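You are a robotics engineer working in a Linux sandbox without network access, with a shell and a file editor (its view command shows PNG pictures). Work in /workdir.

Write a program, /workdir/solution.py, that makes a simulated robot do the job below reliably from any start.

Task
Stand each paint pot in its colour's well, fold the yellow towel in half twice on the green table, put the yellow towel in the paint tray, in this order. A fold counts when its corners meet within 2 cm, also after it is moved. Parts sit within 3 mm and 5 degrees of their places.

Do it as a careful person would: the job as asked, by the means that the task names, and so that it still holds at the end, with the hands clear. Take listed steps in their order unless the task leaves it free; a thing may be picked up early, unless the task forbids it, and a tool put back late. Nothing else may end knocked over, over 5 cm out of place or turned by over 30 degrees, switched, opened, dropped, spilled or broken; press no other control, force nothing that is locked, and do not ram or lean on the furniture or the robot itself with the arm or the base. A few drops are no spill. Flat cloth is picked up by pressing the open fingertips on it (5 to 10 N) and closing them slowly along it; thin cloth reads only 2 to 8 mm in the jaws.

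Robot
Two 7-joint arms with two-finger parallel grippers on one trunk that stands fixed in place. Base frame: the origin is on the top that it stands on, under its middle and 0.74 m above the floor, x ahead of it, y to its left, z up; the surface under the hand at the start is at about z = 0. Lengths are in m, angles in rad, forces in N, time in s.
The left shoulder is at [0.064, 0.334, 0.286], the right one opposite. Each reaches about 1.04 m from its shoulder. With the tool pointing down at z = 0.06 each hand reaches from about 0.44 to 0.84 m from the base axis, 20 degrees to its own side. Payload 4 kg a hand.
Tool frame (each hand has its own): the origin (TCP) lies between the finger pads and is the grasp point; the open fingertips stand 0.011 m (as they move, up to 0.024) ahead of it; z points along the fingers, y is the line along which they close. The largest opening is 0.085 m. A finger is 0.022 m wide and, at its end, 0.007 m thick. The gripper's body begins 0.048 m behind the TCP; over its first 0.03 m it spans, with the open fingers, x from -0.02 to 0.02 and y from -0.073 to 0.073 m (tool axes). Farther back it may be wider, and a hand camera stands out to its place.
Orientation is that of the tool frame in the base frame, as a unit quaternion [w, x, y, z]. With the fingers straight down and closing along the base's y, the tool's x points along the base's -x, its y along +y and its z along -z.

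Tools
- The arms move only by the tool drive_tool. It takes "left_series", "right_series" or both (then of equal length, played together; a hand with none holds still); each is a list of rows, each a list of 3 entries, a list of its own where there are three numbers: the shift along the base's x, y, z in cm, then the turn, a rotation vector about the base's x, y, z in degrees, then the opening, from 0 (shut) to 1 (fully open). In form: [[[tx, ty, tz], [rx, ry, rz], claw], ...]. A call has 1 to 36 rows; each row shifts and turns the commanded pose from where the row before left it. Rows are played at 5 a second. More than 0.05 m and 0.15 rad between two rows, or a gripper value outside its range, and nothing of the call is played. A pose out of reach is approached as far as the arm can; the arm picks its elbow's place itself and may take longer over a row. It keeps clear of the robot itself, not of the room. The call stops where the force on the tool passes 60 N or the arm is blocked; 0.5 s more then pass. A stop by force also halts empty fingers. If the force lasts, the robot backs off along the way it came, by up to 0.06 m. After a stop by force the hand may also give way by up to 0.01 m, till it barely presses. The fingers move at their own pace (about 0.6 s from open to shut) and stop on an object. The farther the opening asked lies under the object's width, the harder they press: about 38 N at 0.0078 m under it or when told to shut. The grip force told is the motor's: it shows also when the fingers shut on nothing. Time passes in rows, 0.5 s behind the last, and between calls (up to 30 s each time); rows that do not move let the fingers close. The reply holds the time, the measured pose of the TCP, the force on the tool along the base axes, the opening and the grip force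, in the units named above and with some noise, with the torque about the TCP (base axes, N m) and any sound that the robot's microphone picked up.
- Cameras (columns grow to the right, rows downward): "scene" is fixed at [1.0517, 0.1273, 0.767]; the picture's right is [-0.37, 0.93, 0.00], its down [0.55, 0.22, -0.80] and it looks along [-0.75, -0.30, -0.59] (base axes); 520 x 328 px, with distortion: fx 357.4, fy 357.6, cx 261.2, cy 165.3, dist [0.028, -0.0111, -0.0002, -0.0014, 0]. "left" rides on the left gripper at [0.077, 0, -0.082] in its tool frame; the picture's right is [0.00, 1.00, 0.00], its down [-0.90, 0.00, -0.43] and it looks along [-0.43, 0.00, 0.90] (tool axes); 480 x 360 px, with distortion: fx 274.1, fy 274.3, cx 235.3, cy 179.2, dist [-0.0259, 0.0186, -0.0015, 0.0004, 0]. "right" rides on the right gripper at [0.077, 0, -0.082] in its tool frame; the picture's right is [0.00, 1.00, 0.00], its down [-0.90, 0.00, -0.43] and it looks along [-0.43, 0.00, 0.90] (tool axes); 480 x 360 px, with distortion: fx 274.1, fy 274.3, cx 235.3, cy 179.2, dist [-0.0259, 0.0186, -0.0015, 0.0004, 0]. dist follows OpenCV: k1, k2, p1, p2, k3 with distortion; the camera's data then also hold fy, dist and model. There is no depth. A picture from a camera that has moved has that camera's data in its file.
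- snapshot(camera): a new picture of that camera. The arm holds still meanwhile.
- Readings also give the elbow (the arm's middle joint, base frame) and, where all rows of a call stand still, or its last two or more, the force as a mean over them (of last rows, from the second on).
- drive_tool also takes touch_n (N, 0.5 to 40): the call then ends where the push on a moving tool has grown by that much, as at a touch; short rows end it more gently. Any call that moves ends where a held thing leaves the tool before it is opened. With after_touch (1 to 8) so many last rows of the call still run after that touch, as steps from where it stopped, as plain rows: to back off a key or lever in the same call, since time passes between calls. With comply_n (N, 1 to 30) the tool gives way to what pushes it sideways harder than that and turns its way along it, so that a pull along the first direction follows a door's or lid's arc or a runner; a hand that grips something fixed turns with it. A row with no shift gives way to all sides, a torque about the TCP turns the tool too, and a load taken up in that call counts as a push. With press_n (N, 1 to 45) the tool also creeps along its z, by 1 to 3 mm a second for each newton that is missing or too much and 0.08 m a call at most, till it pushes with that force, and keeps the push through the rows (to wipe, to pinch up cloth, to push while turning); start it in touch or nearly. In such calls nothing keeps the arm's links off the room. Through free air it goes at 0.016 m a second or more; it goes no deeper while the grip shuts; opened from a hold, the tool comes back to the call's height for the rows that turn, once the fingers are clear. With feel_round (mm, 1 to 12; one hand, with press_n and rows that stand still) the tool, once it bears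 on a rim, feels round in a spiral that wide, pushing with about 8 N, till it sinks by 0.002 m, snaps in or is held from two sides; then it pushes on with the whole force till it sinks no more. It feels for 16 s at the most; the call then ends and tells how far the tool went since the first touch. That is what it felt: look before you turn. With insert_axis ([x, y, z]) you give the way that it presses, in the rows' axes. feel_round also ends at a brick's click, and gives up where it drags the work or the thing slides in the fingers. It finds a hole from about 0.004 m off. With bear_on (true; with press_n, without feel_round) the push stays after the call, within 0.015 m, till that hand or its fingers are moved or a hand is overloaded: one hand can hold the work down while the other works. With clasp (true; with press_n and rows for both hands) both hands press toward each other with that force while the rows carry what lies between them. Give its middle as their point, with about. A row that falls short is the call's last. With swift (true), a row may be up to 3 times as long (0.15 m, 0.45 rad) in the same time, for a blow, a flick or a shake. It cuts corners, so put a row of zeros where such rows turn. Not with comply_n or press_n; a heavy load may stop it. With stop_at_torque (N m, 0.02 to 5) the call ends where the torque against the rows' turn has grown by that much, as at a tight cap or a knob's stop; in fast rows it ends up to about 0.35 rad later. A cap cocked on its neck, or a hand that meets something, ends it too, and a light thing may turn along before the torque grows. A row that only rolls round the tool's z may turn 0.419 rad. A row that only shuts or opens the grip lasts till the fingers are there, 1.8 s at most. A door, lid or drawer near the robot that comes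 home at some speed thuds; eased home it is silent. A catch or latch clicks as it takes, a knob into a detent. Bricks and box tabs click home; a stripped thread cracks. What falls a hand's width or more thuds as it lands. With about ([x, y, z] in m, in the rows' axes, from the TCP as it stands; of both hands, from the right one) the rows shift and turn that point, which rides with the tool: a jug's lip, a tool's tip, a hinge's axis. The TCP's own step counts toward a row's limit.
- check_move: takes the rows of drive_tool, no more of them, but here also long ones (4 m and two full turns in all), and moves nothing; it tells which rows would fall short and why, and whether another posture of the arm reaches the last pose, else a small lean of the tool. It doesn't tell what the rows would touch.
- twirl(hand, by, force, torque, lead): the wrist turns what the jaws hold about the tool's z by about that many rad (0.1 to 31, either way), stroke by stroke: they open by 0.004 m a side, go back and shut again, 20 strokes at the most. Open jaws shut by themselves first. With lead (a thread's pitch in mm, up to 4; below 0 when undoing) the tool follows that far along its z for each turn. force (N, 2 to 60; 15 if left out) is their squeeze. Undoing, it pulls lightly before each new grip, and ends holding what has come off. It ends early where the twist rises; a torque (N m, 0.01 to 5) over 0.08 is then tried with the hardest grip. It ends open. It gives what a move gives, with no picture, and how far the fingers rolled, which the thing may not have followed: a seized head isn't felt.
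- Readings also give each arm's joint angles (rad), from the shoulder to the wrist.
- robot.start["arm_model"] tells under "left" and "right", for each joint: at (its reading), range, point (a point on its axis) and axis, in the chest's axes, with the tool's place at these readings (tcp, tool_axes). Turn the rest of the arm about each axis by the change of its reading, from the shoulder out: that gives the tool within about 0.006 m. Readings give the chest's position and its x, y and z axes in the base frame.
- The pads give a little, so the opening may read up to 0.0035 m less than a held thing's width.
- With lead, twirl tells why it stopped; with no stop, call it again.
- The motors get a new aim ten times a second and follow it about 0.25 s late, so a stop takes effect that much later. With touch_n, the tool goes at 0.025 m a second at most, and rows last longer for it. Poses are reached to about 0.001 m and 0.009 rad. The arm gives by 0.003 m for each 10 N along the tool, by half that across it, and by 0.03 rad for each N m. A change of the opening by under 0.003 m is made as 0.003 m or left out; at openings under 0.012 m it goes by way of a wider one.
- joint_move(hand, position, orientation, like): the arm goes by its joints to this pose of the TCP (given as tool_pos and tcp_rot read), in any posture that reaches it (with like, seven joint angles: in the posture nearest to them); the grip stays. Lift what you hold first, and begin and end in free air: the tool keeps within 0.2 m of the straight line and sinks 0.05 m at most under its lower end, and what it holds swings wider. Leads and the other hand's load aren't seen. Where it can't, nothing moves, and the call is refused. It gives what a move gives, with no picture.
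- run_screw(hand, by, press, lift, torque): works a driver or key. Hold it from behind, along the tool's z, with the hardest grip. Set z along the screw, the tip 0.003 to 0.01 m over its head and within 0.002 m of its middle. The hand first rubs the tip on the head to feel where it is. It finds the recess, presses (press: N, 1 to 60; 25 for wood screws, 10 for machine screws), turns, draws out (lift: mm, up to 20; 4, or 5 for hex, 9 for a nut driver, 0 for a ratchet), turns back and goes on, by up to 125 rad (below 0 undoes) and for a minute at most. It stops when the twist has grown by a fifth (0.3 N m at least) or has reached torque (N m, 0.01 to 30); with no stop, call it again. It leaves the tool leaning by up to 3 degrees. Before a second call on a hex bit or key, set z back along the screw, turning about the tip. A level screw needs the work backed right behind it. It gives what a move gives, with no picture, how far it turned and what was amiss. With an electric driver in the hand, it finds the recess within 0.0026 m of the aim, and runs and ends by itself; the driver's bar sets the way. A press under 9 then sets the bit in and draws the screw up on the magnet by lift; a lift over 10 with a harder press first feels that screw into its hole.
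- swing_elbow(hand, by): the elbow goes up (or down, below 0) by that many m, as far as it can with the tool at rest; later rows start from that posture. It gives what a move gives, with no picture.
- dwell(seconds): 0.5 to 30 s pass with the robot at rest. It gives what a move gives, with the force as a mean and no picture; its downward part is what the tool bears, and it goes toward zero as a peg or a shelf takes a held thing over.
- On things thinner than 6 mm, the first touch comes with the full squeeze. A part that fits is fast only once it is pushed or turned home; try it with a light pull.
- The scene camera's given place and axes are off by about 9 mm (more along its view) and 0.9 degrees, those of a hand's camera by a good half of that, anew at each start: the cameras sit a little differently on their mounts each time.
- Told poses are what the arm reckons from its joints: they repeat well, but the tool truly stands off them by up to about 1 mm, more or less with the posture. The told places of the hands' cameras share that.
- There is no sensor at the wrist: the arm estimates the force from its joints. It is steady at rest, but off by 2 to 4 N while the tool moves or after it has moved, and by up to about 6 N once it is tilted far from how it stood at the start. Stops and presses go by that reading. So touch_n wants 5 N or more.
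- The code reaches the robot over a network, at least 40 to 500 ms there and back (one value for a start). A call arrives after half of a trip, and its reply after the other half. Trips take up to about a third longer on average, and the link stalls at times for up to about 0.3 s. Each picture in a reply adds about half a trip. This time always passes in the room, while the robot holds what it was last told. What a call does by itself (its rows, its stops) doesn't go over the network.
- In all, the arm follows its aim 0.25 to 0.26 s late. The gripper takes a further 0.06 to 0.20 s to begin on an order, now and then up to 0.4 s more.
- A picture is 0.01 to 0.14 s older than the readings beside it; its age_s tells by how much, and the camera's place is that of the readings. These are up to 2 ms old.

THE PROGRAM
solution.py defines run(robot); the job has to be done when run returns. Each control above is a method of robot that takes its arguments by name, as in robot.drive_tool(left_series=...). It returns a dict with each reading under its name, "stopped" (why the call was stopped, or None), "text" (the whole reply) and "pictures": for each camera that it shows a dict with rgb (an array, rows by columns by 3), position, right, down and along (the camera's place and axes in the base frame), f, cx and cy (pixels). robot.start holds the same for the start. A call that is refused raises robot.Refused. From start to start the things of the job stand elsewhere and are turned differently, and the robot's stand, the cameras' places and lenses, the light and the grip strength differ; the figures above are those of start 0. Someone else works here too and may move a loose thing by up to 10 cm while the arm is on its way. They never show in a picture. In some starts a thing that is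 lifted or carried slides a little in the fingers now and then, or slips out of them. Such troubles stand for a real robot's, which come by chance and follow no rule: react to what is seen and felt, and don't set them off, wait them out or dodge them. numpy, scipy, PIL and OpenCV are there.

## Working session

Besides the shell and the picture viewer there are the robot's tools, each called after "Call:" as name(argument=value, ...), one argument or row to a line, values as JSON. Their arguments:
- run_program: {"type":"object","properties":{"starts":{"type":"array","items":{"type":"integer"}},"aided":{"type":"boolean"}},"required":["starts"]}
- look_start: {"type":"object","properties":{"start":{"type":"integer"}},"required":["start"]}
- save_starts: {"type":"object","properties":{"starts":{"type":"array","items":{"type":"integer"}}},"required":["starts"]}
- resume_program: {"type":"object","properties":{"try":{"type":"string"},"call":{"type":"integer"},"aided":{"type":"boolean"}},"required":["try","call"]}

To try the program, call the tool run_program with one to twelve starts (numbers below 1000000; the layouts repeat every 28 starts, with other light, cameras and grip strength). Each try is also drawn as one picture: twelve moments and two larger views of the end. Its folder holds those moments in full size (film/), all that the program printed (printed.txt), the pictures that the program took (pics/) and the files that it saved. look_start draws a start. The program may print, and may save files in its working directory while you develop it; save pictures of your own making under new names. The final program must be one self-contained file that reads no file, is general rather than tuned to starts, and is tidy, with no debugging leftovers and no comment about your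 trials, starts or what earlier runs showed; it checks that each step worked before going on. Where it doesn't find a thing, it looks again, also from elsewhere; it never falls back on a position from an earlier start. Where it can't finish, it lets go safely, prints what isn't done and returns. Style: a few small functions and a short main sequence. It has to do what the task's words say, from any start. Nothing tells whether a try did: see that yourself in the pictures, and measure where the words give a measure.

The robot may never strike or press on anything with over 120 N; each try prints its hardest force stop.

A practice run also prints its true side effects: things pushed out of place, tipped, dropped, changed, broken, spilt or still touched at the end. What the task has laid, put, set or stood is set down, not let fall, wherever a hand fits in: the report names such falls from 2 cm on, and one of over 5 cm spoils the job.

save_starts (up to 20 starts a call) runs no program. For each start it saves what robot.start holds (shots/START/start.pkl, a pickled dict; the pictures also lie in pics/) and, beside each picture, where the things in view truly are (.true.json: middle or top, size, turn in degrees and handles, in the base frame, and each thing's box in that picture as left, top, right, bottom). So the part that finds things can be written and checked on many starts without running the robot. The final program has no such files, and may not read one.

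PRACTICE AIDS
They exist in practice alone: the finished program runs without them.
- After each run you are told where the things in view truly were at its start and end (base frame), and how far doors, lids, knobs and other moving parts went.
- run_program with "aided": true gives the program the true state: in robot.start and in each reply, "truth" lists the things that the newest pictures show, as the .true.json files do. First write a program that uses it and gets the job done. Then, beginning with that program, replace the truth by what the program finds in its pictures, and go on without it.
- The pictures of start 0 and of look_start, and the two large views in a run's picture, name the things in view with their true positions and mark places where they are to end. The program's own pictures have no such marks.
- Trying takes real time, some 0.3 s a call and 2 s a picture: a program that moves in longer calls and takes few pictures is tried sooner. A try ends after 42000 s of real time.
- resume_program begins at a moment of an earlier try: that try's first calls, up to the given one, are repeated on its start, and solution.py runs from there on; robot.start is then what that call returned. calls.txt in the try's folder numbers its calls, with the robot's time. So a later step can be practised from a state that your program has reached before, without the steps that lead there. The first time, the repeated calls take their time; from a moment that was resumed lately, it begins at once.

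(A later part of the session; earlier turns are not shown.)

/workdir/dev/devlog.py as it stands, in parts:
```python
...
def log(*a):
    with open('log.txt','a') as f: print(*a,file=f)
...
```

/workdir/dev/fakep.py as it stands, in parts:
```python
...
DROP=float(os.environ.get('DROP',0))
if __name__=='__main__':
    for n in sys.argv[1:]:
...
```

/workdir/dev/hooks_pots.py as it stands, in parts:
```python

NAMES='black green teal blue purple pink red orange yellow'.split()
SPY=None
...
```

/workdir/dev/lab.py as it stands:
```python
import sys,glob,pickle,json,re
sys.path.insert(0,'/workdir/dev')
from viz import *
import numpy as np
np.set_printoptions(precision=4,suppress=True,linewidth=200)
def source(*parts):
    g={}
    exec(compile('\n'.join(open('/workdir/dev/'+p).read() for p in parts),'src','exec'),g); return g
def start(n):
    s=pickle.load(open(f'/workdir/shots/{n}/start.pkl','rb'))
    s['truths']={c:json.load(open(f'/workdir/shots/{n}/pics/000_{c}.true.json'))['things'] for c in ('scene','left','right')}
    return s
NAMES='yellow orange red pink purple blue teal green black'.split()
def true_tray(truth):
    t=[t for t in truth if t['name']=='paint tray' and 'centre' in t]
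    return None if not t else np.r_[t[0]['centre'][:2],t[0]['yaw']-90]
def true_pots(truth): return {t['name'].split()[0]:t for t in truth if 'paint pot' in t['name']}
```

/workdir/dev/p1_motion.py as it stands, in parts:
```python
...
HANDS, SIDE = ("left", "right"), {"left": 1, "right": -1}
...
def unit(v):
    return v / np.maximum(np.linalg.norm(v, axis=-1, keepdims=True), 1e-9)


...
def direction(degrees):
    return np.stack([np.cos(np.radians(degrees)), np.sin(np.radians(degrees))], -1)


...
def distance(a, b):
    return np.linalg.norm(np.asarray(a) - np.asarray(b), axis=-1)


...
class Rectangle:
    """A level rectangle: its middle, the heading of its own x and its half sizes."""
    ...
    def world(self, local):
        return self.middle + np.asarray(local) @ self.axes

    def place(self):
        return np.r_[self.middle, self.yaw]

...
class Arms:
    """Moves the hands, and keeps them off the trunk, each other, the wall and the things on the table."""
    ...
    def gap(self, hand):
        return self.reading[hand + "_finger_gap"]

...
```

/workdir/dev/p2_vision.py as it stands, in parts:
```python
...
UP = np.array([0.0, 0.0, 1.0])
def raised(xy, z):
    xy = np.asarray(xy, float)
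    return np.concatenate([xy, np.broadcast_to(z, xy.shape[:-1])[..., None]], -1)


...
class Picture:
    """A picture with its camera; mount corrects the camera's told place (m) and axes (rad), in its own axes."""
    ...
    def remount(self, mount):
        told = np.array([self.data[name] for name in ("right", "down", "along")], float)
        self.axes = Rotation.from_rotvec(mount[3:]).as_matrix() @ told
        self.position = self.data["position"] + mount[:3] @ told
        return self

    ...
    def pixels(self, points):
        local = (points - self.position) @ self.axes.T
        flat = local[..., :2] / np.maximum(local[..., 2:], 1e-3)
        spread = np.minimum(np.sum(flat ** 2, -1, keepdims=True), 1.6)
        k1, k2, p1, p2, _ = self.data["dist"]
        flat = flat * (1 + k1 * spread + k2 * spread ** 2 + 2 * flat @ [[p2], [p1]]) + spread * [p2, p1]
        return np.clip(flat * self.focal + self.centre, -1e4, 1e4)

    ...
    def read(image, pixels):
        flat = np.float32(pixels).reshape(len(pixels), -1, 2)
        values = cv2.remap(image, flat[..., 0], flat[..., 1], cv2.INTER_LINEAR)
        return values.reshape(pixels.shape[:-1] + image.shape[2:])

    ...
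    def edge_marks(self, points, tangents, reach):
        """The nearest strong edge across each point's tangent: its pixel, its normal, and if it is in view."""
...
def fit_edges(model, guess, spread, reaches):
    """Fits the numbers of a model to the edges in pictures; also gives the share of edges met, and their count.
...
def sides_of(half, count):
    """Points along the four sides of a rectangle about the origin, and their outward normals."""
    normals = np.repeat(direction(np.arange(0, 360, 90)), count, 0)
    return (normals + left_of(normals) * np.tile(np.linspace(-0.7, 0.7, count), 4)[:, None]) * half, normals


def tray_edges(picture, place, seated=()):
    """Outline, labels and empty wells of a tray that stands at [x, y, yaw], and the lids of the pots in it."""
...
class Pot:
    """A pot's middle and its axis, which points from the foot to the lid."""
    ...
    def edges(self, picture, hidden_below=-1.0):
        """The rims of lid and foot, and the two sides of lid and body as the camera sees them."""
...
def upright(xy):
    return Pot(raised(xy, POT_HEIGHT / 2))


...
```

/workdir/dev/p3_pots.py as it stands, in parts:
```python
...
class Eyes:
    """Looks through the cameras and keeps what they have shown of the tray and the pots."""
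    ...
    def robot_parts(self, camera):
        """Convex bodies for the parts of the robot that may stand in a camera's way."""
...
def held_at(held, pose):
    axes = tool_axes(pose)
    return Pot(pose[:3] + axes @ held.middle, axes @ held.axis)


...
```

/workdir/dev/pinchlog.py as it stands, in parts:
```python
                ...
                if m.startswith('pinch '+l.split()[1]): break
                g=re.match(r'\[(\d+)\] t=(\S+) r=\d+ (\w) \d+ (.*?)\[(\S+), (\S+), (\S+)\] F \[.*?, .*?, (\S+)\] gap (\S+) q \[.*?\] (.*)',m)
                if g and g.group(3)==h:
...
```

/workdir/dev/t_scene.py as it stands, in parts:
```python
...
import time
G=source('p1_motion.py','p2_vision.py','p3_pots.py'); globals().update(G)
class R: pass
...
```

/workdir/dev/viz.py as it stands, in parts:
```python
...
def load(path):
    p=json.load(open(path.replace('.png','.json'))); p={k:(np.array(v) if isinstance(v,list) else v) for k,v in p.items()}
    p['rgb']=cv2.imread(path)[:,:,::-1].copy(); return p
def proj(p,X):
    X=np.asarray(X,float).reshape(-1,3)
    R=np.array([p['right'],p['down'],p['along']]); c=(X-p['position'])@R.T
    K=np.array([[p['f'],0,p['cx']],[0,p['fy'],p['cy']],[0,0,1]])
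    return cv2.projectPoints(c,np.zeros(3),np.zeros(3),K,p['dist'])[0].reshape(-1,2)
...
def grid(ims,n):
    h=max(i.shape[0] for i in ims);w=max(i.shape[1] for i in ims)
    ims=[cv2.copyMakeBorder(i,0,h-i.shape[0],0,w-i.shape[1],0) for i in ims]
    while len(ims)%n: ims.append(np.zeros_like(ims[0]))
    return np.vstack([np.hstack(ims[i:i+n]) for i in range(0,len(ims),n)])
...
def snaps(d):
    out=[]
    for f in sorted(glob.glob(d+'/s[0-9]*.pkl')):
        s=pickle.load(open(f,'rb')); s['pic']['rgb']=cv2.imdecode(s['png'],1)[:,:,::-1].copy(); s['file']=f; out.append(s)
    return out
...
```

```bash
cd /workdir; cat dev/viz.py; sed -n 1,75p runs/016_start15/log.txt | cut -c1-230
```

```text
import numpy as np, cv2, json, pickle
def load(path):
    p=json.load(open(path.replace('.png','.json'))); p={k:(np.array(v) if isinstance(v,list) else v) for k,v in p.items()}
    p['rgb']=cv2.imread(path)[:,:,::-1].copy(); return p
def proj(p,X):
    X=np.asarray(X,float).reshape(-1,3)
    R=np.array([p['right'],p['down'],p['along']]); c=(X-p['position'])@R.T
    K=np.array([[p['f'],0,p['cx']],[0,p['fy'],p['cy']],[0,0,1]])
    return cv2.projectPoints(c,np.zeros(3),np.zeros(3),K,p['dist'])[0].reshape(-1,2)
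def ray(p,uv):
    K=np.array([[p['f'],0,p['cx']],[0,p['fy'],p['cy']],[0,0,1]])
    n=cv2.undistortPoints(np.array(uv,float).reshape(-1,1,2),K,p['dist']).reshape(-1,2)
    return np.c_[n,np.ones(len(n))]@np.array([p['right'],p['down'],p['along']])
def tri(obs):
    A=np.zeros((3,3));b=np.zeros(3)
    for p,uv in obs:
        d=ray(p,uv)[0];d/=np.linalg.norm(d);M=np.eye(3)-np.outer(d,d);A+=M;b+=M@p['position']
    return np.linalg.solve(A,b)
def grid(ims,n):
    h=max(i.shape[0] for i in ims);w=max(i.shape[1] for i in ims)
    ims=[cv2.copyMakeBorder(i,0,h-i.shape[0],0,w-i.shape[1],0) for i in ims]
    while len(ims)%n: ims.append(np.zeros_like(ims[0]))
    return np.vstack([np.hstack(ims[i:i+n]) for i in range(0,len(ims),n)])
import glob,re
def snaps(d):
    out=[]
    for f in sorted(glob.glob(d+'/s[0-9]*.pkl')):
        s=pickle.load(open(f,'rb')); s['pic']['rgb']=cv2.imdecode(s['png'],1)[:,:,::-1].copy(); s['file']=f; out.append(s)
    return out
def towel(s):
    t=[t for t in (s['truth'] or []) if t['name']=='yellow towel']
    return t[0] if t else None
def marked(s,zoom=None,size=(384,288),mark=True):
    im=s['pic']['rgb'][:,:,::-1].copy(); t=towel(s)
    o=np.zeros(2);k=1.0
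    if zoom and t is not None:
        c=proj(s['pic'],t['centre'])[0]; d=np.linalg.norm(np.array(t['centre'])-s['pic']['position']); w=zoom*s['pic']['f']/d
        k=size[0]/w; o=c-np.array(size)/2/k
    else: k=size[0]/im.shape[1]
    im=cv2.warpAffine(im,np.array([[k,0,-o[0]*k],[0,k,-o[1]*k]]),size,flags=cv2.INTER_CUBIC)
    if t is not None and mark:
        for i,uv in enumerate(proj(s['pic'],t['own_corners'])):
            if np.abs(uv).max()<5000: cv2.putText(im,str(i),tuple(np.int32((uv-o)*k+[-4,4])),0,0.45,(0,0,255),1)
    cv2.putText(im,re.search(r'start(\d+)',s['file']).group(1)+' '+s['file'].split('/')[-1][1:4]+' '+s['tag'],(3,14),0,0.5,(255,255,255),1)
    return im
def ortho(pic,c,half=0.25,res=0.001,z=0.0):
    """top view, robot at the bottom (up=+x, left=+y)"""
    n=int(2*half/res); g=(np.arange(n)-n/2+0.5)*res
    X=np.stack([c[0]-g[:,None]+0*g[None],c[1]-g[None]+0*g[:,None],np.full((n,n),z)],-1)
    uv=proj(pic,X).reshape(n,n,2).astype(np.float32)
    return cv2.remap(pic['rgb'][:,:,::-1],uv[...,0],uv[...,1],cv2.INTER_CUBIC)
def omark(s,half=0.25,res=0.0013,c=None):
    t=towel(s); c=np.array(t['centre'][:2] if c is None else c); im=ortho(s['pic'],c,half,res).copy(); n=im.shape[0]
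    for i,q in enumerate(t['own_corners']):
        p=(int(n/2-(q[1]-c[1])/res),int(n/2-(q[0]-c[0])/res)); cv2.circle(im,p,2,(0,0,255),-1); cv2.putText(im,str(i),(p[0]+3,p[1]-3),0,0.45,(0,0,255),1)
    cv2.putText(im,re.search(r'start(\d+)',s['file']).group(1)+' '+s['file'].split('/')[-1][1:4]+' '+s['tag'],(3,14),0,0.5,(255,255,255),1)
    return im
def pair_ortho(a,b,c=None,half=0.27,res=0.0017):
    """stitched top view of a two-camera survey"""
    mid=(np.array(a['reading']['left_tool_pos'])+np.array(a['reading']['right_tool_pos']))/2
    c=np.array([0.33,mid[1]]) if c is None else c
    A,B=ortho(a['pic'],c,half,res),ortho(b['pic'],c,half,res); n=A.shape[0]
    im=np.hstack([A[:,:n//2],B[:,n//2:]]).copy(); t=towel(b) or towel(a)
    if t:
        for i,q in enumerate(t['own_corners']):
            p=(int(n/2-(q[1]-c[1])/res),int(n/2-(q[0]-c[0])/res)); cv2.circle(im,p,2,(0,0,255),-1); cv2.putText(im,str(i),(p[0]+3,p[1]-3),0,0.45,(0,0,255),1)
    cv2.putText(im,re.search(r'start(\d+)',a['file']).group(1)+' '+a['file'].split('/')[-1][1:4]+' '+a['tag'],(3,14),0,0.5,(255,255,255),1)
    return im
def surveys(d,tags):
    S=snaps(d); return [(a,b) for a,b in zip(S,S[1:]) if a['tag']==b['tag'] and a['tag'] in tags and a['camera']=='left' and b['camera']=='right']
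[1] snap scene 
[2] t=5.2 r=18 R 16  [0.1993, -0.6285, 0.2803] F [-0.2, 0.4, 1.7] gap 0.0851 q [-1.4, 0.1, -0.3, 1.9, 0.0, 1.2, -0.0]  
[3] t=9.7 r=32 L 19  [0.3164, 0.0365, 0.2478] F [0.4, -1.2, 2.4] gap 0.0851 q [1.3, 0.3, 0.6, 1.8, -0.2, 1.1, 0.1]  
[4] snap left 
  edges 3 [0.2858 0.1071 0.3651] share 0.70 365
  edges 3 [   0.2873    0.1245 -179.3445] share 0.32 329
[6] t=17.3 r=54 L 17  [0.284, 0.0409, 0.2479] F [1.1, -0.9, -0.9] gap 0.0851 q [0.6, 0.2, -0.4, 1.8, 0.1, 1.1, 1.9]  
[7] snap left 
  edges 3 [0.2851 0.1108 0.2797] share 0.70 314
  edges 3 [   0.2857    0.127  -179.7957] share 0.33 282
[8] t=25.3 r=79 L 30  [0.3171, 0.0705, 0.2476] F [-1.7, -2.0, 0.1] gap 0.0851 q [0.9, 0.2, 0.2, 1.8, -0.0, 1.1, -1.8]  
[9] snap left 
  edges 3 [0.2884 0.1098 0.3558] share 0.64 359
  edges 3 [   0.285     0.1097 -179.1972] share 0.25 208
[10] t=30.4 r=96 L 13  [0.2346, 0.5371, 0.2801] F [0.0, -2.2, 1.5] gap 0.0851 q [0.1, -0.1, 0.9, 2.0, 0.1, 1.2, -0.1]  
[12] t=40.4 r=124 R 22  [0.3214, 0.0693, 0.2466] F [-0.5, 0.6, 1.6] gap 0.0851 q [0.4, 0.6, -1.0, 1.4, 0.5, 1.3, -0.4]  
[13] snap right 
  edges 3 [0.2832 0.1119 0.3162] share 0.71 356
  edges 3 [   0.2809    0.1118 -179.282 ] share 0.24 201
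[15] t=49.3 r=150 R 16  [0.3157, 0.0325, 0.2484] F [0.5, 0.3, 0.7] gap 0.0851 q [1.3, 0.4, 0.4, 1.6, -0.2, 1.2, -1.8]  
[16] snap right 
  edges 3 [0.2913 0.11   0.33  ] share 0.78 365
  edges 3 [   0.2925    0.1295 -180.265 ] share 0.26 313
[17] t=57.4 r=173 R 31  [0.2892, 0.0563, 0.248] F [1.8, -0.3, 0.7] gap 0.0851 q [0.7, 0.4, -0.4, 1.6, 0.2, 1.2, 1.7]  
[18] snap right 
  edges 3 [0.2843 0.1034 0.3019] share 0.73 329
  edges 3 [   0.2865    0.1046 -180.1527] share 0.28 279
  edges 15 [ 0.2886  0.11   -1.645 ] share 0.95 2080
  edges 15 [ 0.2506  0.1106 -1.1125] share 0.88 1929
  edges 15 [ 0.3263  0.109  -1.7033] share 0.84 2132
CAL tray [ 0.2886  0.11   -1.645 ] table [ 0.1524 -0.205  -1.6847] front [ 0.2129 -0.3191] mounts [ 0.0006  0.0002  0.0042  0.0008  0.0116 -0.0317] [ 0.0061 -0.0014  0.0049  0.0063  0.0088 -0.0347] 
 [[-0.09000000357627869, -0.05999999865889549, -0.36000001430511475], [-0.5600000023841858, 0.5899999737739563, 0.2800000011920929], [-0.949999988079071, -0.07999999821186066, 0.4000000059604645], [-0.3400000035762787, -0.62000000
[19] t=72.6 r=244 R 6  [0.217, -0.1661, 0.3179] F [0.3, 0.2, 1.2] gap 0.0851 q [0.4, -0.2, -0.3, 2.0, -0.1, 1.3, 1.9]  
[20] snap right 
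NOTED [('orange', np.float64(8.9)), ('yellow', np.float64(7.4))]
SEARCH black None
[21] snap scene 
[22] t=78.9 r=264 R 17  [0.1313, -0.6349, 0.2583] F [1.6, 0.3, 1.1] gap 0.0851 q [-0.6, 0.1, 0.8, 2.0, -0.1, 1.1, 2.0]  
[23] snap right 
NOTED [('black', np.float64(2.0)), ('green', np.float64(3.6)), ('teal', np.float64(4.0)), ('pink', np.float64(9.0)), ('orange', np.float64(7.4))]
PLAN black (np.float64(2.4), 'right', array([  0.114,  -0.651,   0.052, 105.   ,   0.   ,   0.   ]), array([  0.136,   0.014,   0.057, 178.355,   0.   ,   0.   ]), array([0., 0., 1.]))
[25] t=86.6 r=284 R 16  [0.1141, -0.6506, 0.1139] F [1.2, 0.1, 1.2] gap 0.0531 q [-1.2, 0.4, 0.3, 2.2, -0.2, 0.6, 0.3]  
[26] snap right 
NOTED [('green', np.float64(5.1)), ('teal', np.float64(4.2))]
CONFIRM black True [ 0.1125 -0.6531  0.0235] [0. 0. 1.] true [ 0.112 -0.651  0.024  0.   ]
[27] t=88.8 r=292 R 2  [0.112, -0.6527, 0.0823] F [0.7, 0.5, 2.2] gap 0.0531 q [-1.2, 0.4, 0.3, 2.2, -0.2, 0.5, 0.4]  
[28] t=90.9 r=298 R 7 {'touch_n': 10} [0.1128, -0.6544, 0.0517] F [0.3, 1.4, 2.5] gap 0.0531 q [-1.2, 0.5, 0.2, 2.2, -0.3, 0.4, 0.4]  
[29] t=92.6 r=304 R 1  [0.1128, -0.6541, 0.0518] F [0.8, 1.1, 1.8] gap 0.0326 q [-1.2, 0.5, 0.2, 2.2, -0.3, 0.4, 0.4]  
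[30] t=98.5 r=325 R 26  [0.1363, 0.0695, 0.1192] F [-0.2, 0.3, 1.2] gap 0.0326 q [1.3, 0.5, -0.2, 1.9, 0.1, 0.7, -1.5]  
[31] snap right 
HELD [-0.0012  0.      0.0283] [ 0.008  0.    -1.   ] -> [-0.0002  0.0022  0.0014] [0.21  0.    0.024]
  edges 3 [ 0.2875  0.1043 -1.8671] share 0.78 125
TRAY True [ 0.2875  0.1043 -1.8671]
[32] t=101.9 r=339 R 4  [0.1295, 0.0106, 0.0846] F [-0.3, -0.3, 0.2] gap 0.0326 q [1.6, 0.5, 0.0, 2.2, 0.4, 0.5, -1.9]  
[33] t=102.8 r=342 R 1  [0.1296, 0.0108, 0.0847] F [-0.4, -0.8, 0.5] gap 0.0326 q [1.6, 0.5, 0.0, 2.2, 0.4, 0.5, -2.0]  
[34] t=104.3 r=348 R 6 {'touch_n': 6} [0.1293, 0.0107, 0.0761] F [-0.8, -1.0, 0.6] gap 0.0326 q [1.6, 0.5, 0.0, 2.2, 0.4, 0.5, -2.0] stopped in row 4 (right hand): the force on the tool changed by as much as was asked; the command
LOWER False [  0.1291   0.0111   0.0578 178.355   12.5913   0.    ] [ 0.0002 -0.0004  0.0183  0.0757  0.0438  0.4027]
[35] t=105.6 r=354 R 3  [0.1374, 0.069, 0.1193] F [0.7, -0.4, -0.8] gap 0.0326 q [1.2, 0.5, -0.2, 1.9, 0.1, 0.8, -1.5]  
[36] snap right 
HELD [-0.0015  0.0022  0.0297] [ 0.218   0.     -0.9759] -> [-0.0005 -0.0009  0.0029] [-0.2131  0.     -0.024 ]
  edges 3 [ 0.2895  0.1055 -2.2178] share 0.83 125
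TRAY True [ 0.2895  0.1055 -2.2178]
[37] t=108.9 r=368 R 3  [0.1369, 0.0138, 0.0885] F [0.1, -0.1, 0.8] gap 0.0326 q [1.2, 0.5, -0.1, 2.1, 0.1, 0.6, -1.5]  
[38] t=109.8 r=371 R 1  [0.1374, 0.0117, 0.0868] F [0.2, 0.7, 1.2] gap 0.0326 q [1.2, 0.5, -0.1, 2.1, 0.1, 0.6, -1.5]  
[39] t=111.6 r=379 R 6 {'touch_n': 6} [0.1375, 0.0121, 0.0576] F [0.3, 0.3, 1.2] gap 0.0326 q [1.3, 0.5, -0.1, 2.1, 0.1, 0.5, -1.5]  
LOWER True [  0.1373   0.0121   0.0612 178.355    0.2789   0.    ] [ 0.0002 -0.     -0.0036  0.0415 -0.0449  0.3405]
[40] t=112.9 r=383 R 1  [0.1375, 0.012, 0.0577] F [0.4, 0.5, 1.7] gap 0.0528 q [1.3, 0.5, -0.1, 2.1, 0.1, 0.5, -1.5]  
[41] t=114.9 r=390 R 3  [0.1378, 0.0122, 0.1193] F [0.6, 2.0, 0.9] gap 0.0528 q [1.2, 0.4, -0.2, 2.1, 0.1, 0.7, -1.5]  
[42] snap right 
  edges 3 [ 0.2908  0.1047 -2.4709] share 0.78 107
TRAY True [ 0.2908  0.1047 -2.4709]
  seat score 0.50 [0.1378 0.0109 0.0285]
SEATED [0] True [0]
MOVED black True [0.135 0.012 0.029 0.   ] t=115
PLAN green (np.float64(2.6), 'right', array([  0.194,  -0.619,   0.052, 120.   ,   0.   ,   0.   ]), array([  0.174,   0.009,   0.057, 177.529,   0.   ,   0.   ]), array([0., 0., 1.]))
```

```bash
cd /workdir; cat > dev/t_held.py <<'E'
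from lab import *
g=source('p1_motion.py','p2_vision.py','p3_pots.py'); globals().update(g)
def one(d,n,mount=None,k=4):
    s=pickle.load(open(glob.glob(f'{d}/s{n:03d}_*.pkl')[0],'rb')); s['pic']['rgb']=cv2.imdecode(s['png'],1)[:,:,::-1].copy()
    cal=pickle.load(open(d+'/cal.pkl','rb')); h=pickle.load(open(f'{d}/held{n:03d}.pkl','rb'))
    p=Picture(s['pic'],np.zeros(6) if mount is None else mount)
    pot=held_at(Pot(*h['held']),h['pose'])
    c=p.pixels(pot.middle); o=np.int32(c-[70,75])
    im=cv2.resize(cv2.copyMakeBorder(s['pic']['rgb'][:,:,::-1],0,100,0,0,0)[o[1]:o[1]+150,o[0]:o[0]+140],None,fx=k,fy=k,interpolation=cv2.INTER_CUBIC)
    _,pts,_,f=pot.edges(p)
    for q in p.pixels(pts[f]): cv2.circle(im,tuple(np.int32((q-o+0.5)*k)),1,(255,0,255),-1)
    return im
if __name__=='__main__':
    ims=[one('runs/016_start15',n) for n in (31,36,65+0*1) if glob.glob(f'runs/016_start15/held{n:03d}.pkl')]
    cv2.imwrite('viz/held.png',grid(ims,3))
E
ls runs/016_start15/held* | tr '\n' ' '; cd /workdir; PYTHONPATH=dev python3 dev/t_held.py; python3 - <<'E'
import pickle,glob
s=pickle.load(open('/workdir/runs/016_start15/s004_left.pkl','rb'))
for t in s['truth']: print(t)
E
```

```text
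runs/016_start15/held031.pkl runs/016_start15/held036.pkl runs/016_start15/held065.pkl runs/016_start15/held070.pkl runs/016_start15/held085.pkl runs/016_start15/held090.pkl runs/016_start15/held096.pkl runs/016_start15/held139.pkl runs/016_start15/held144.pkl runs/016_start15/held162.pkl runs/016_start15/held167.pkl runs/016_start15/held181.pkl runs/016_start15/held186.pkl runs/016_start15/held208.pkl runs/016_start15/held213.pkl runs/016_start15/held227.pkl runs/016_start15/held232.pkl runs/016_start15/held262.pkl runs/016_start15/held267.pkl runs/016_start15/held281.pkl runs/016_start15/held286.pkl {'name': 'yellow paint pot', 'centre': [0.317, -0.434, 0.024], 'size': [0.034, 0.034, 0.047], 'yaw': 69.0, 'tilt': 0, 'foot_top_z': [0.0, 0.047]}
{'name': 'orange paint pot', 'centre': [0.144, -0.506, 0.024], 'size': [0.034, 0.034, 0.047], 'yaw': 111.0, 'tilt': 0, 'foot_top_z': [0.0, 0.047]}
{'name': 'red paint pot', 'centre': [0.34, -0.521, 0.024], 'size': [0.034, 0.034, 0.047], 'yaw': 62.0, 'tilt': 0, 'foot_top_z': [0.0, 0.047]}
{'name': 'pink paint pot', 'centre': [0.033, -0.429, 0.024], 'size': [0.034, 0.034, 0.047], 'yaw': -97.0, 'tilt': 0, 'foot_top_z': [0.0, 0.047]}
{'name': 'purple paint pot', 'centre': [0.299, -0.651, 0.024], 'size': [0.034, 0.034, 0.047], 'yaw': 166.0, 'tilt': 0, 'foot_top_z': [0.0, 0.047]}
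{'name': 'blue paint pot', 'centre': [0.36, -0.582, 0.024], 'size': [0.034, 0.034, 0.047], 'yaw': -98.0, 'tilt': 0, 'foot_top_z': [0.0, 0.047]}
{'name': 'teal paint pot', 'centre': [0.072, -0.574, 0.024], 'size': [0.034, 0.034, 0.047], 'yaw': -1.0, 'tilt': 0, 'foot_top_z': [0.0, 0.047]}
{'name': 'green paint pot', 'centre': [0.194, -0.614, 0.024], 'size': [0.034, 0.034, 0.047], 'yaw': 19.0, 'tilt': 0, 'foot_top_z': [0.0, 0.047]}
{'name': 'black paint pot', 'centre': [0.112, -0.651, 0.024], 'size': [0.034, 0.034, 0.047], 'yaw': 96.0, 'tilt': 0, 'foot_top_z': [0.0, 0.047]}
{'name': 'yellow towel', 'centre': [0.251, -0.197, 0.02], 'corners': [[0.351, -0.167, 0.018], [0.268, -0.056, 0.001], [0.119, -0.221, 0.009], [0.212, -0.323, 0.001]], 'top_z': 0.072, 'own_corners': [[0.212, -0.323, 0.001], [0.312, -0.217, 0.001], [0.255, -0.065, 0.001], [0.129, -0.248, 0.001]], 'lies_open': 0.29}
{'name': 'green table', 'top': [0.151, -0.2, 0.0], 'size': [1.18, 0.68], 'yaw': -90.0}
{'name': 'paint tray', 'top': [0.286, 0.135, 0.005], 'size': [0.21, 0.338], 'yaw': 90.0}
{'name': 'paint tray', 'centre': [0.286, 0.11, 0.013], 'size': [0.272, 0.35, 0.026], 'yaw': 90.0, 'tilt': 0, 'foot_top_z': [0.0, 0.026]}Traceback (most recent call last):
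  File "/workdir/dev/t_held.py", line 1, in <module>
    from lab import *
  File "/workdir/dev/lab.py", line 3, in <module>
    from viz import *
  File "/workdir/dev/viz.py", line 1, in <module>
    import numpy as np, cv2, json, pickle
ModuleNotFoundError: No module named 'cv2'
```

View /workdir/viz/held.png

```text
The path /workdir/viz/held.png does not exist. Please provide a valid path.
```

```bash
cd /workdir; sed -i 's/(31,36,65+0\*1)/(31,65,139)/' dev/t_held.py; python3 dev/t_held.py
```

```text
(no output)
```

View /workdir/viz/held.png

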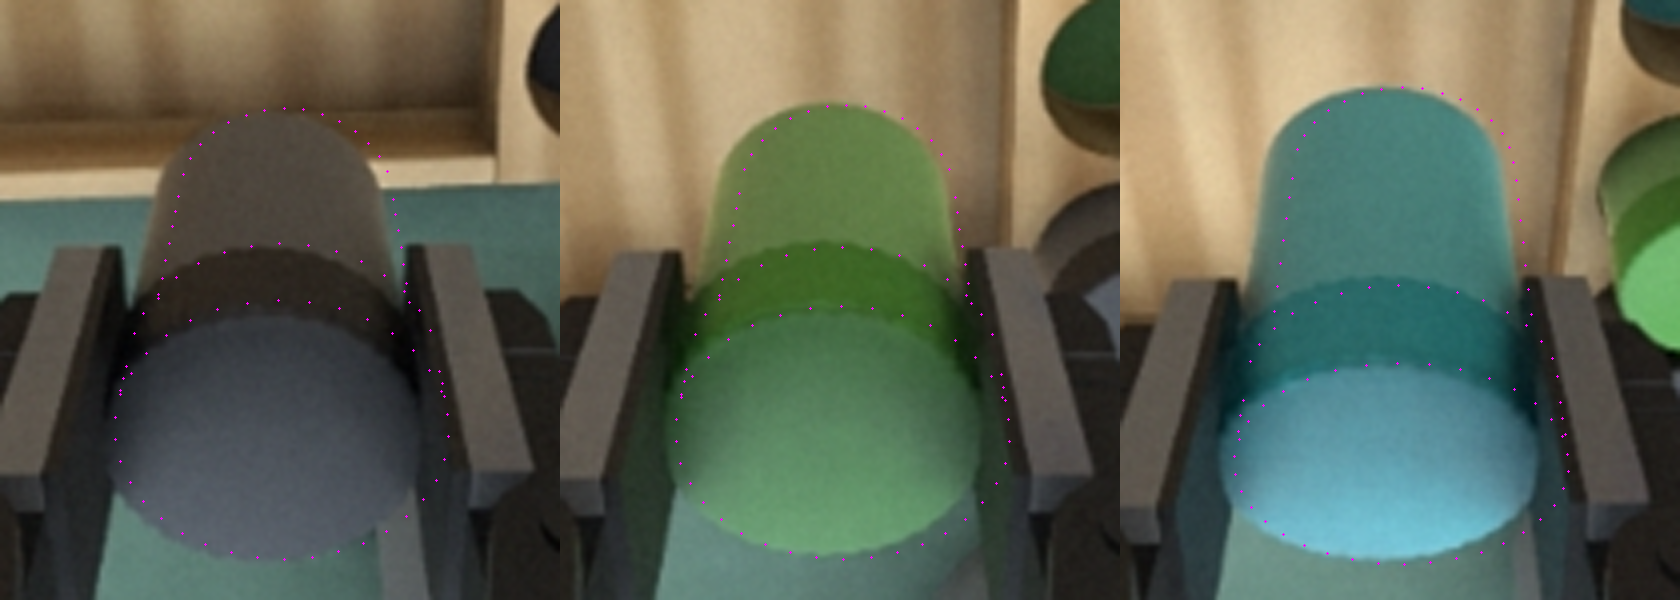

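```bash
cd /workdir; cat > dev/t_bundle.py <<'E'
from lab import *
g=source('p1_motion.py','p2_vision.py','p3_pots.py'); globals().update(g)
NAM='black green teal blue purple pink red orange yellow'.split()
G0=dict(hx=.175,hy=.136,pitch=.338/9,wx0=0.,wy=-.1004,rx=.01625,ry=.01625,ly=-.1268,lx=.0138,lh=.0065,lz=0.,lidr=.017,lidr2=.017,lidh=.01,br0=.015,br1=.015,ph=.047,footz=0.)
KEYS=list(G0)
ring=direction(np.arange(0,360,15))
def tray_model(G,place):
    tray=Rectangle(place[:2],place[2],[G['hx'],G['hy']]); P=[];N=[];C=[]
    p,n=sides_of(tray.half,16); P.append(raised(p,.026));N.append(n);C+=['out%d'%(i//16) for i in range(64)]
    lp,ln=sides_of(np.array([G['lx'],G['lh']]),3)
    for k in range(9):
        x=G['wx0']+G['pitch']*(k-4)
        P.append(raised(lp+[x,G['ly']],.026+G['lz']));N.append(ln);C+=['lab%d_%d'%(i//3,k) for i in range(12)]
        P.append(raised(ring*[G['rx'],G['ry']]+[x,G['wy']],.026));N.append(ring);C+=['well%02d_%d'%(i,k) for i in range(24)]
    P=np.vstack(P);P[:,:2]=tray.world(P[:,:2]);N=raised(np.vstack(N)@tray.axes,0)
    return P,N,np.array(C)
def pot_model(G,xy,eye):
    r=raised(direction(np.arange(0,360,10)),0); c=np.r_[xy,0]; e=eye-c; lv=e*[1,1,0]; lean=.015/np.linalg.norm(lv); lean=min(lean,.9)
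    gr=[lean*unit(lv)+w*np.sqrt(1-lean**2)*np.cross(UP,unit(lv)) for w in (1,-1)]
    hs=np.linspace(.003,.027,7)
    P=[c+r*G['lidr']+UP*G['ph'],c+r*G['lidr2']+UP*(G['ph']-G['lidh']),c+r*G['br0']+UP*G['footz'],[c+o*(G['br0']+(G['br1']-G['br0'])*h/.037)+UP*h for o in gr for h in hs]]
    T=np.vstack([np.cross(UP,r)]*3+[np.tile(UP,(14,1))]); near=r@e>.03
    side=e[2]<2.6*np.linalg.norm(lv)
    F=np.r_[np.ones(36,bool),near&side,near&side,np.full(14,side)]
    C=['top'+'fn'[int(k)] for k in near]+['lidlow']*36+['foot']*36+['side']*14
    return np.vstack(P),T,F,np.array(C)
class FA:  # stand-in for Arms to hide robot parts
    def __init__(s,rd): s.reading=rd; s.opening={h:min(1,rd[h+'_finger_gap']/.085) for h in HANDS}
    gap=Arms.gap; pose=Arms.pose
def picture(s,mount):
    e=Eyes(FA(s['reading'])); return Picture(s['pic'],mount,e.robot_parts(s['camera']))
def gather(d):
    txt=open(d+'/log.txt').read(); first=int(re.findall(r'\[(\d+)\]',txt[:txt.index('LOWER')])[-1])
    S=[s for s in snaps(d) if s['camera']!='scene']
    for s in S: s['n']=int(s['file'].split('/')[-1][1:].split('_')[0]); s['fresh']=s['n']<first
    return S
if __name__=='__main__':
    out={}
    for d in sorted(glob.glob('runs/016_start*')):
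        S=gather(d)[:70]; views=[]
        for s in S:
            p=picture(s,np.zeros(6)); tr=true_tray(s['truth'])
            if s['fresh'] and tr is not None and s['reading'][s['camera']+'_finger_gap']>.08:
                pl,share,count=fit_edges(lambda v:[tray_edges(p,v)],tr,np.array([.01,.01,1]),(9,5,3))
                if share>.5 and count>100: views.append(dict(kind='tray',s=s,p=p,start=pl,true=tr))
            if s['reading'][s['camera']+'_finger_gap']<.04: continue
            for name,t in true_pots(s['truth']).items():
                if t['tilt']==0 and t['foot_top_z'][0]==0:
                    c=np.array(t['centre']); px=p.pixels(c); dist=distance(c,p.position)
                    if not(40<px[0]<440 and 40<px[1]<290) or dist>.42: continue
                    xy,share,count=fit_edges(lambda v:[upright(v).edges(p)],c[:2],np.array([.006,.006]),np.maximum(np.array([.008,.003,.001])*274/dist,2))
                    if share>.7 and count>30 and distance(xy,c[:2])<.009: views.append(dict(kind='pot',s=s,p=p,start=xy,true=c[:2],name=name,dist=dist))
        for v in views:
            p=v['p']
            if v['kind']=='tray':
                P,N,C=tray_model(G0,v['start']); T=np.cross(UP,N); F=(np.sum((p.position-P)*N,-1)<0)|(np.arange(len(P))>=64)
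            else: P,T,F,C=pot_model(G0,v['start'],p.position)
            px,nn,inv=p.edge_marks(P,T,2.5); v['use']=inv&F&np.isfinite(px[:,0]); v['px'],v['nn'],v['C']=px,nn,C
            v['pic']={k:x for k,x in v['s']['pic'].items() if k!='rgb'}; v['cam']=v['s']['camera']; v['n']=v['s']['n']; del v['s'],v['p']
        out[d]=views; print(d,sum(v['kind']=='tray' for v in views),sum(v['kind']=='pot' for v in views),flush=True)
    pickle.dump(out,open('/tmp/bundle.pkl','wb'))
E
time python3 dev/t_bundle.py
```

```text
runs/016_start1 7 14
runs/016_start12 4 19
runs/016_start14 6 17
runs/016_start15 7 44
runs/016_start18 6 28
runs/016_start19 3 8
runs/016_start24 5 13
runs/016_start3 6 24
runs/016_start5 11 30
runs/016_start6 7 42
runs/016_start8 7 8
runs/016_start9 7 31
real	0m56.898s
user	0m55.584s
sys	0m0.803s
```

```bash
cd /workdir; cat > dev/t_bundle2.py <<'E'
from t_bundle import *
import collections
D=pickle.load(open('/tmp/bundle.pkl','rb'))
idx={};x0=[];sig=[]
def par(key,val,s):
    if key not in idx: idx[key]=np.arange(len(x0),len(x0)+len(val)); x0.extend(val); sig.extend(np.broadcast_to(s,len(val)))
    return idx[key]
FIX=dict(ph=1e-6)
gi=par('G',[G0[k] for k in KEYS],[FIX.get(k,.002) for k in KEYS])
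V=[]
for d,views in D.items():
    for v in views:
        mi=par((d,v['cam']),[0]*6,[.003]*3+[.005]*3)
        oi=par((d,'tray'),v['true'],[.0003,.0003,.01]) if v['kind']=='tray' else par((d,v['name'],tuple(v['true'])),v['true'],.0003)
        pi=par((d,v['n']),[0]*6,[.0004]*3+[.0008]*3)
        p=Picture.__new__(Picture); p.data=v['pic']; p.focal=np.array([p.data['f'],p.data['fy']]); p.centre=np.array([p.data['cx'],p.data['cy']]); v['p']=p
        v['ii']=np.r_[gi,mi,pi,oi]; v['d']=d; V.append(v)
x0=np.array(x0,float);sig=np.array(sig,float);x=x0.copy(); ng=len(KEYS)
def res(v,y):
    G=dict(zip(KEYS,y)); p=v['p'].remount(y[ng:ng+6]+y[ng+6:ng+12]); o=y[ng+12:]
    P=tray_model(G,o)[0] if v['kind']=='tray' else pot_model(G,o,p.position)[0]
    u=v['use']; return np.sum((p.pixels(P[u])-v['px'][u])*v['nn'][u],-1)
for it in range(5):
    H=np.diag(1/sig**2); b=(x0-x)/sig**2; tot=[]
    for v in V:
        y=x[v['ii']]; r=res(v,y); J=np.array([(res(v,y+1e-5*e)-r)/1e-5 for e in np.eye(len(y))]).T
        sc=[4,1.5,.7,.4,.4][it]; w=1/(1+(r/sc)**2)/(sc*1.5)**2
        H[np.ix_(v['ii'],v['ii'])]+=J.T@(w[:,None]*J); b[v['ii']]-=J.T@(w*r); tot.append(r); v['r']=r
    x+=np.linalg.solve(H,b); print(it,np.median(np.abs(np.concatenate(tot))))
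cov=np.sqrt(np.diag(np.linalg.inv(H)))
for k,i in zip(KEYS,gi): print(k,'%.2f -> %.2f +- %.2f'%(1e3*x0[i],1e3*x[i],1e3*cov[i]))
M={k:x[i] for k,i in idx.items() if isinstance(k,tuple) and k[1] in HANDS}
for k,m in M.items(): print(k,(m*1e3).round(1))
A=np.array(list(M.values()))*1e3; print('mean',A.mean(0),'sd',A.std(0))
PP=np.array([x[i] for k,i in idx.items() if isinstance(k,tuple) and isinstance(k[1],int)])*1e3; print('per picture sd',PP.std(0))
R=collections.defaultdict(list)
for v in V:
    for c,r in zip(v['C'][v['use']],v['r']): R[c.split('_')[0]].append(r); 
print({str(k):(len(r),round(float(np.median(r)),2),round(float(np.median(np.abs(r))),2)) for k,r in sorted(R.items())})
pickle.dump(dict(G=dict(zip(KEYS,x[gi])),M=M),open('/workdir/dev/bundle_result.pkl','wb'))
E
time python3 dev/t_bundle2.py
```

```text
0 2.5128966360821208
1 0.4092135943046037
2 0.21274392204538417
3 0.16609320146202528
4 0.1519045414923443
hx 175.00 -> 175.01 +- 0.05
hy 136.00 -> 136.03 +- 0.04
pitch 37.56 -> 38.02 +- 0.01
wx0 0.00 -> -0.05 +- 0.03
wy -100.40 -> -101.00 +- 0.04
rx 16.25 -> 16.39 +- 0.01
ry 16.25 -> 16.37 +- 0.01
ly -126.80 -> -127.47 +- 0.04
lx 13.80 -> 13.95 +- 0.01
lh 6.50 -> 6.38 +- 0.01
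lz 0.00 -> 0.25 +- 0.03
lidr 17.00 -> 16.67 +- 0.01
lidr2 17.00 -> 16.70 +- 0.03
lidh 10.00 -> 10.57 +- 0.05
br0 15.00 -> 15.93 +- 0.02
br1 15.00 -> 15.78 +- 0.03
ph 47.00 -> 47.00 +- 0.00
footz 0.00 -> 2.52 +- 0.05
('runs/016_start1', 'left') [-0.6  3.5  4.7  1.3 -3.4 -4.8]
('runs/016_start1', 'right') [  0.8  -0.8  -5.5 -14.8 -11.6  -1. ]
('runs/016_start12', 'left') [ 1.7  0.2  5.8 -3.5  0.3  9.3]
('runs/016_start12', 'right') [-3.9  5.9  6.  -1.2  2.1  0.6]
('runs/016_start14', 'left') [-1.8  1.  -1.5  0.8 -8.6  2.7]
('runs/016_start14', 'right') [ 3.1  5.7 -1.8 -5.3 -7.2 -4.7]
('runs/016_start15', 'left') [-2.6  0.3  1.8  2.1 -2.  -7.4]
('runs/016_start15', 'right') [ 3.1  1.5  1.2 -0.1 -5.1 -7.2]
('runs/016_start18', 'left') [ 1.5  0.4  0.1  2.7 -3.3 -2.6]
('runs/016_start18', 'right') [-1.4  5.1  6.5  3.8 -8.3  5.3]
('runs/016_start19', 'right') [  2.    0.2 -11.5   1.1  -1.4   5. ]
('runs/016_start19', 'left') [-6.   2.9 13.5  0.6 -3.6  0.8]
('runs/016_start24', 'left') [-2.8  3.5  4.6 -6.2 -0.5  3.7]
('runs/016_start24', 'right') [  3.1  -3.9  -3.    6.7 -15.1   2.2]
('runs/016_start3', 'left') [-3.  -6.8 -8.3  8.   3.5  0.6]
('runs/016_start3', 'right') [ 2.2  2.1  5.8 -3.5 -6.6  5. ]
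('runs/016_start5', 'left') [ 1.2 -2.1 -2.2 -4.   0.8  7.2]
('runs/016_start5', 'right') [3.  1.6 1.  2.4 7.3 1.8]
('runs/016_start6', 'left') [ 1.6  1.3  0.1 -2.5 -2.  11.5]
('runs/016_start6', 'right') [-2.8 -1.3 -0.3 -6.7  4.7  4.3]
('runs/016_start8', 'left') [ 9.7 -1.5  1.2 -3.3 -9.6  6.2]
('runs/016_start8', 'right') [ 3.1 -0.4 -0.2  3.6  2.4 -3.3]
('runs/016_start9', 'left') [ 4.9  2.3  6.   3.4 -3.8  5.6]
('runs/016_start9', 'right') [ 1.6 -1.8 -0.5  8.2 -1.8 -2. ]
mean [ 0.7384  0.7963  0.9811 -0.2595 -3.0373  1.6146] sd [3.2984 2.9068 5.1739 5.0994 5.247  4.9101]
per picture sd [0.3882 0.3295 0.1951 0.4285 0.4353 0.3205]
{'foot': (2839, 0.03, 0.14), 'lab0': (1949, -0.04, 0.12), 'lab1': (1929, -0.01, 0.13), 'lab2': (1892, 0.04, 0.12), 'lab3': (1921, 0.02, 0.32), 'lidlow': (2654, 0.03, 0.18), 'out0': (868, -0.01, 0.11), 'out1': (675, 0.01, 0.14), 'out2': (673, 0.03, 0.13), 'out3': (608, -0.03, 0.17), 'side': (2406, 0.01, 0.24), 'topf': (5235, 0.01, 0.13), 'topn': (3693, -0.02, 0.33), 'well00': (647, 0.01, 0.14), 'well01': (647, 0.02, 0.13), 'well02': (646, 0.06, 0.14), 'well03': (649, 0.03, 0.14), 'well04': (643, -0.02, 0.13), 'well05': (640, 0.02, 0.15), 'well06': (633, 0.01, 0.14), 'well07': (626, 0.02, 0.13), 'well08': (626, -0.01, 0.13), 'well09': (621, -0.04, 0.14), 'well10': (619, 0.01, 0.13), 'well11': (613, 0.01, 0.12), 'well12': (618, -0.03, 0.13), 'well13': (620, -0.02, 0.12), 'well14': (626, -0.03, 0.13), 'well15': (632, -0.04, 0.14), 'well16': (638, 0.01, 0.14), 'well17': (643, 0.01, 0.13), 'well18': (644, 0.01, 0.13), 'well19': (648, 0.0, 0.13), 'well20': (649, 0.02, 0.13), 'well21': (647, 0.0, 0.14), 'well22': (647, 0.01, 0.14), 'well23': (647, 0.0, 0.13)}
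real	0m18.175s
user	0m18.422s
sys	0m0.140s
```

```bash
cd /workdir; cat > dev/t_prof.py <<'E'
from t_bundle import *
c=[]
for d in sorted(glob.glob('runs/016_start*')):
    for f in sorted(glob.glob(d+'/s[0-9]*.pkl')):
        if 'scene' in f: continue
        s=pickle.load(open(f,'rb'))
        for name,t in true_pots(s['truth']).items():
            if 80<t['tilt']<100 and t['centre'][2]>0 and t['centre'][2]<.02:
                px=proj(s['pic'],t['centre'])[0]; dist=distance(t['centre'],s['pic']['position'])
                if 60<px[0]<420 and 50<px[1]<270: c.append((dist,f,name,px))
c.sort(key=lambda a:a[0]); ims=[];seen=set()
for dist,f,name,px in c:
    if (f.split('/')[1],name) in seen: continue
    seen.add((f.split('/')[1],name)); s=pickle.load(open(f,'rb')); im=cv2.imdecode(s['png'],1); o=np.int32(px-50)
    ims.append(cv2.resize(im[o[1]:o[1]+100,o[0]:o[0]+100],None,fx=4,fy=4,interpolation=cv2.INTER_CUBIC)); print(round(dist,3),f,name)
    if len(ims)==8: break
cv2.imwrite('viz/prof.png',grid(ims,4))
E
python3 dev/t_prof.py
```

```text
0.15 runs/016_start18/s084_left.pkl black
0.161 runs/016_start6/s794_left.pkl purple
0.164 runs/016_start24/s416_left.pkl purple
0.165 runs/016_start6/s509_right.pkl teal
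0.167 runs/016_start1/s093_right.pkl black
0.168 runs/016_start1/s199_right.pkl teal
0.169 runs/016_start24/s551_left.pkl red
0.169 runs/016_start19/s339_right.pkl orange
```

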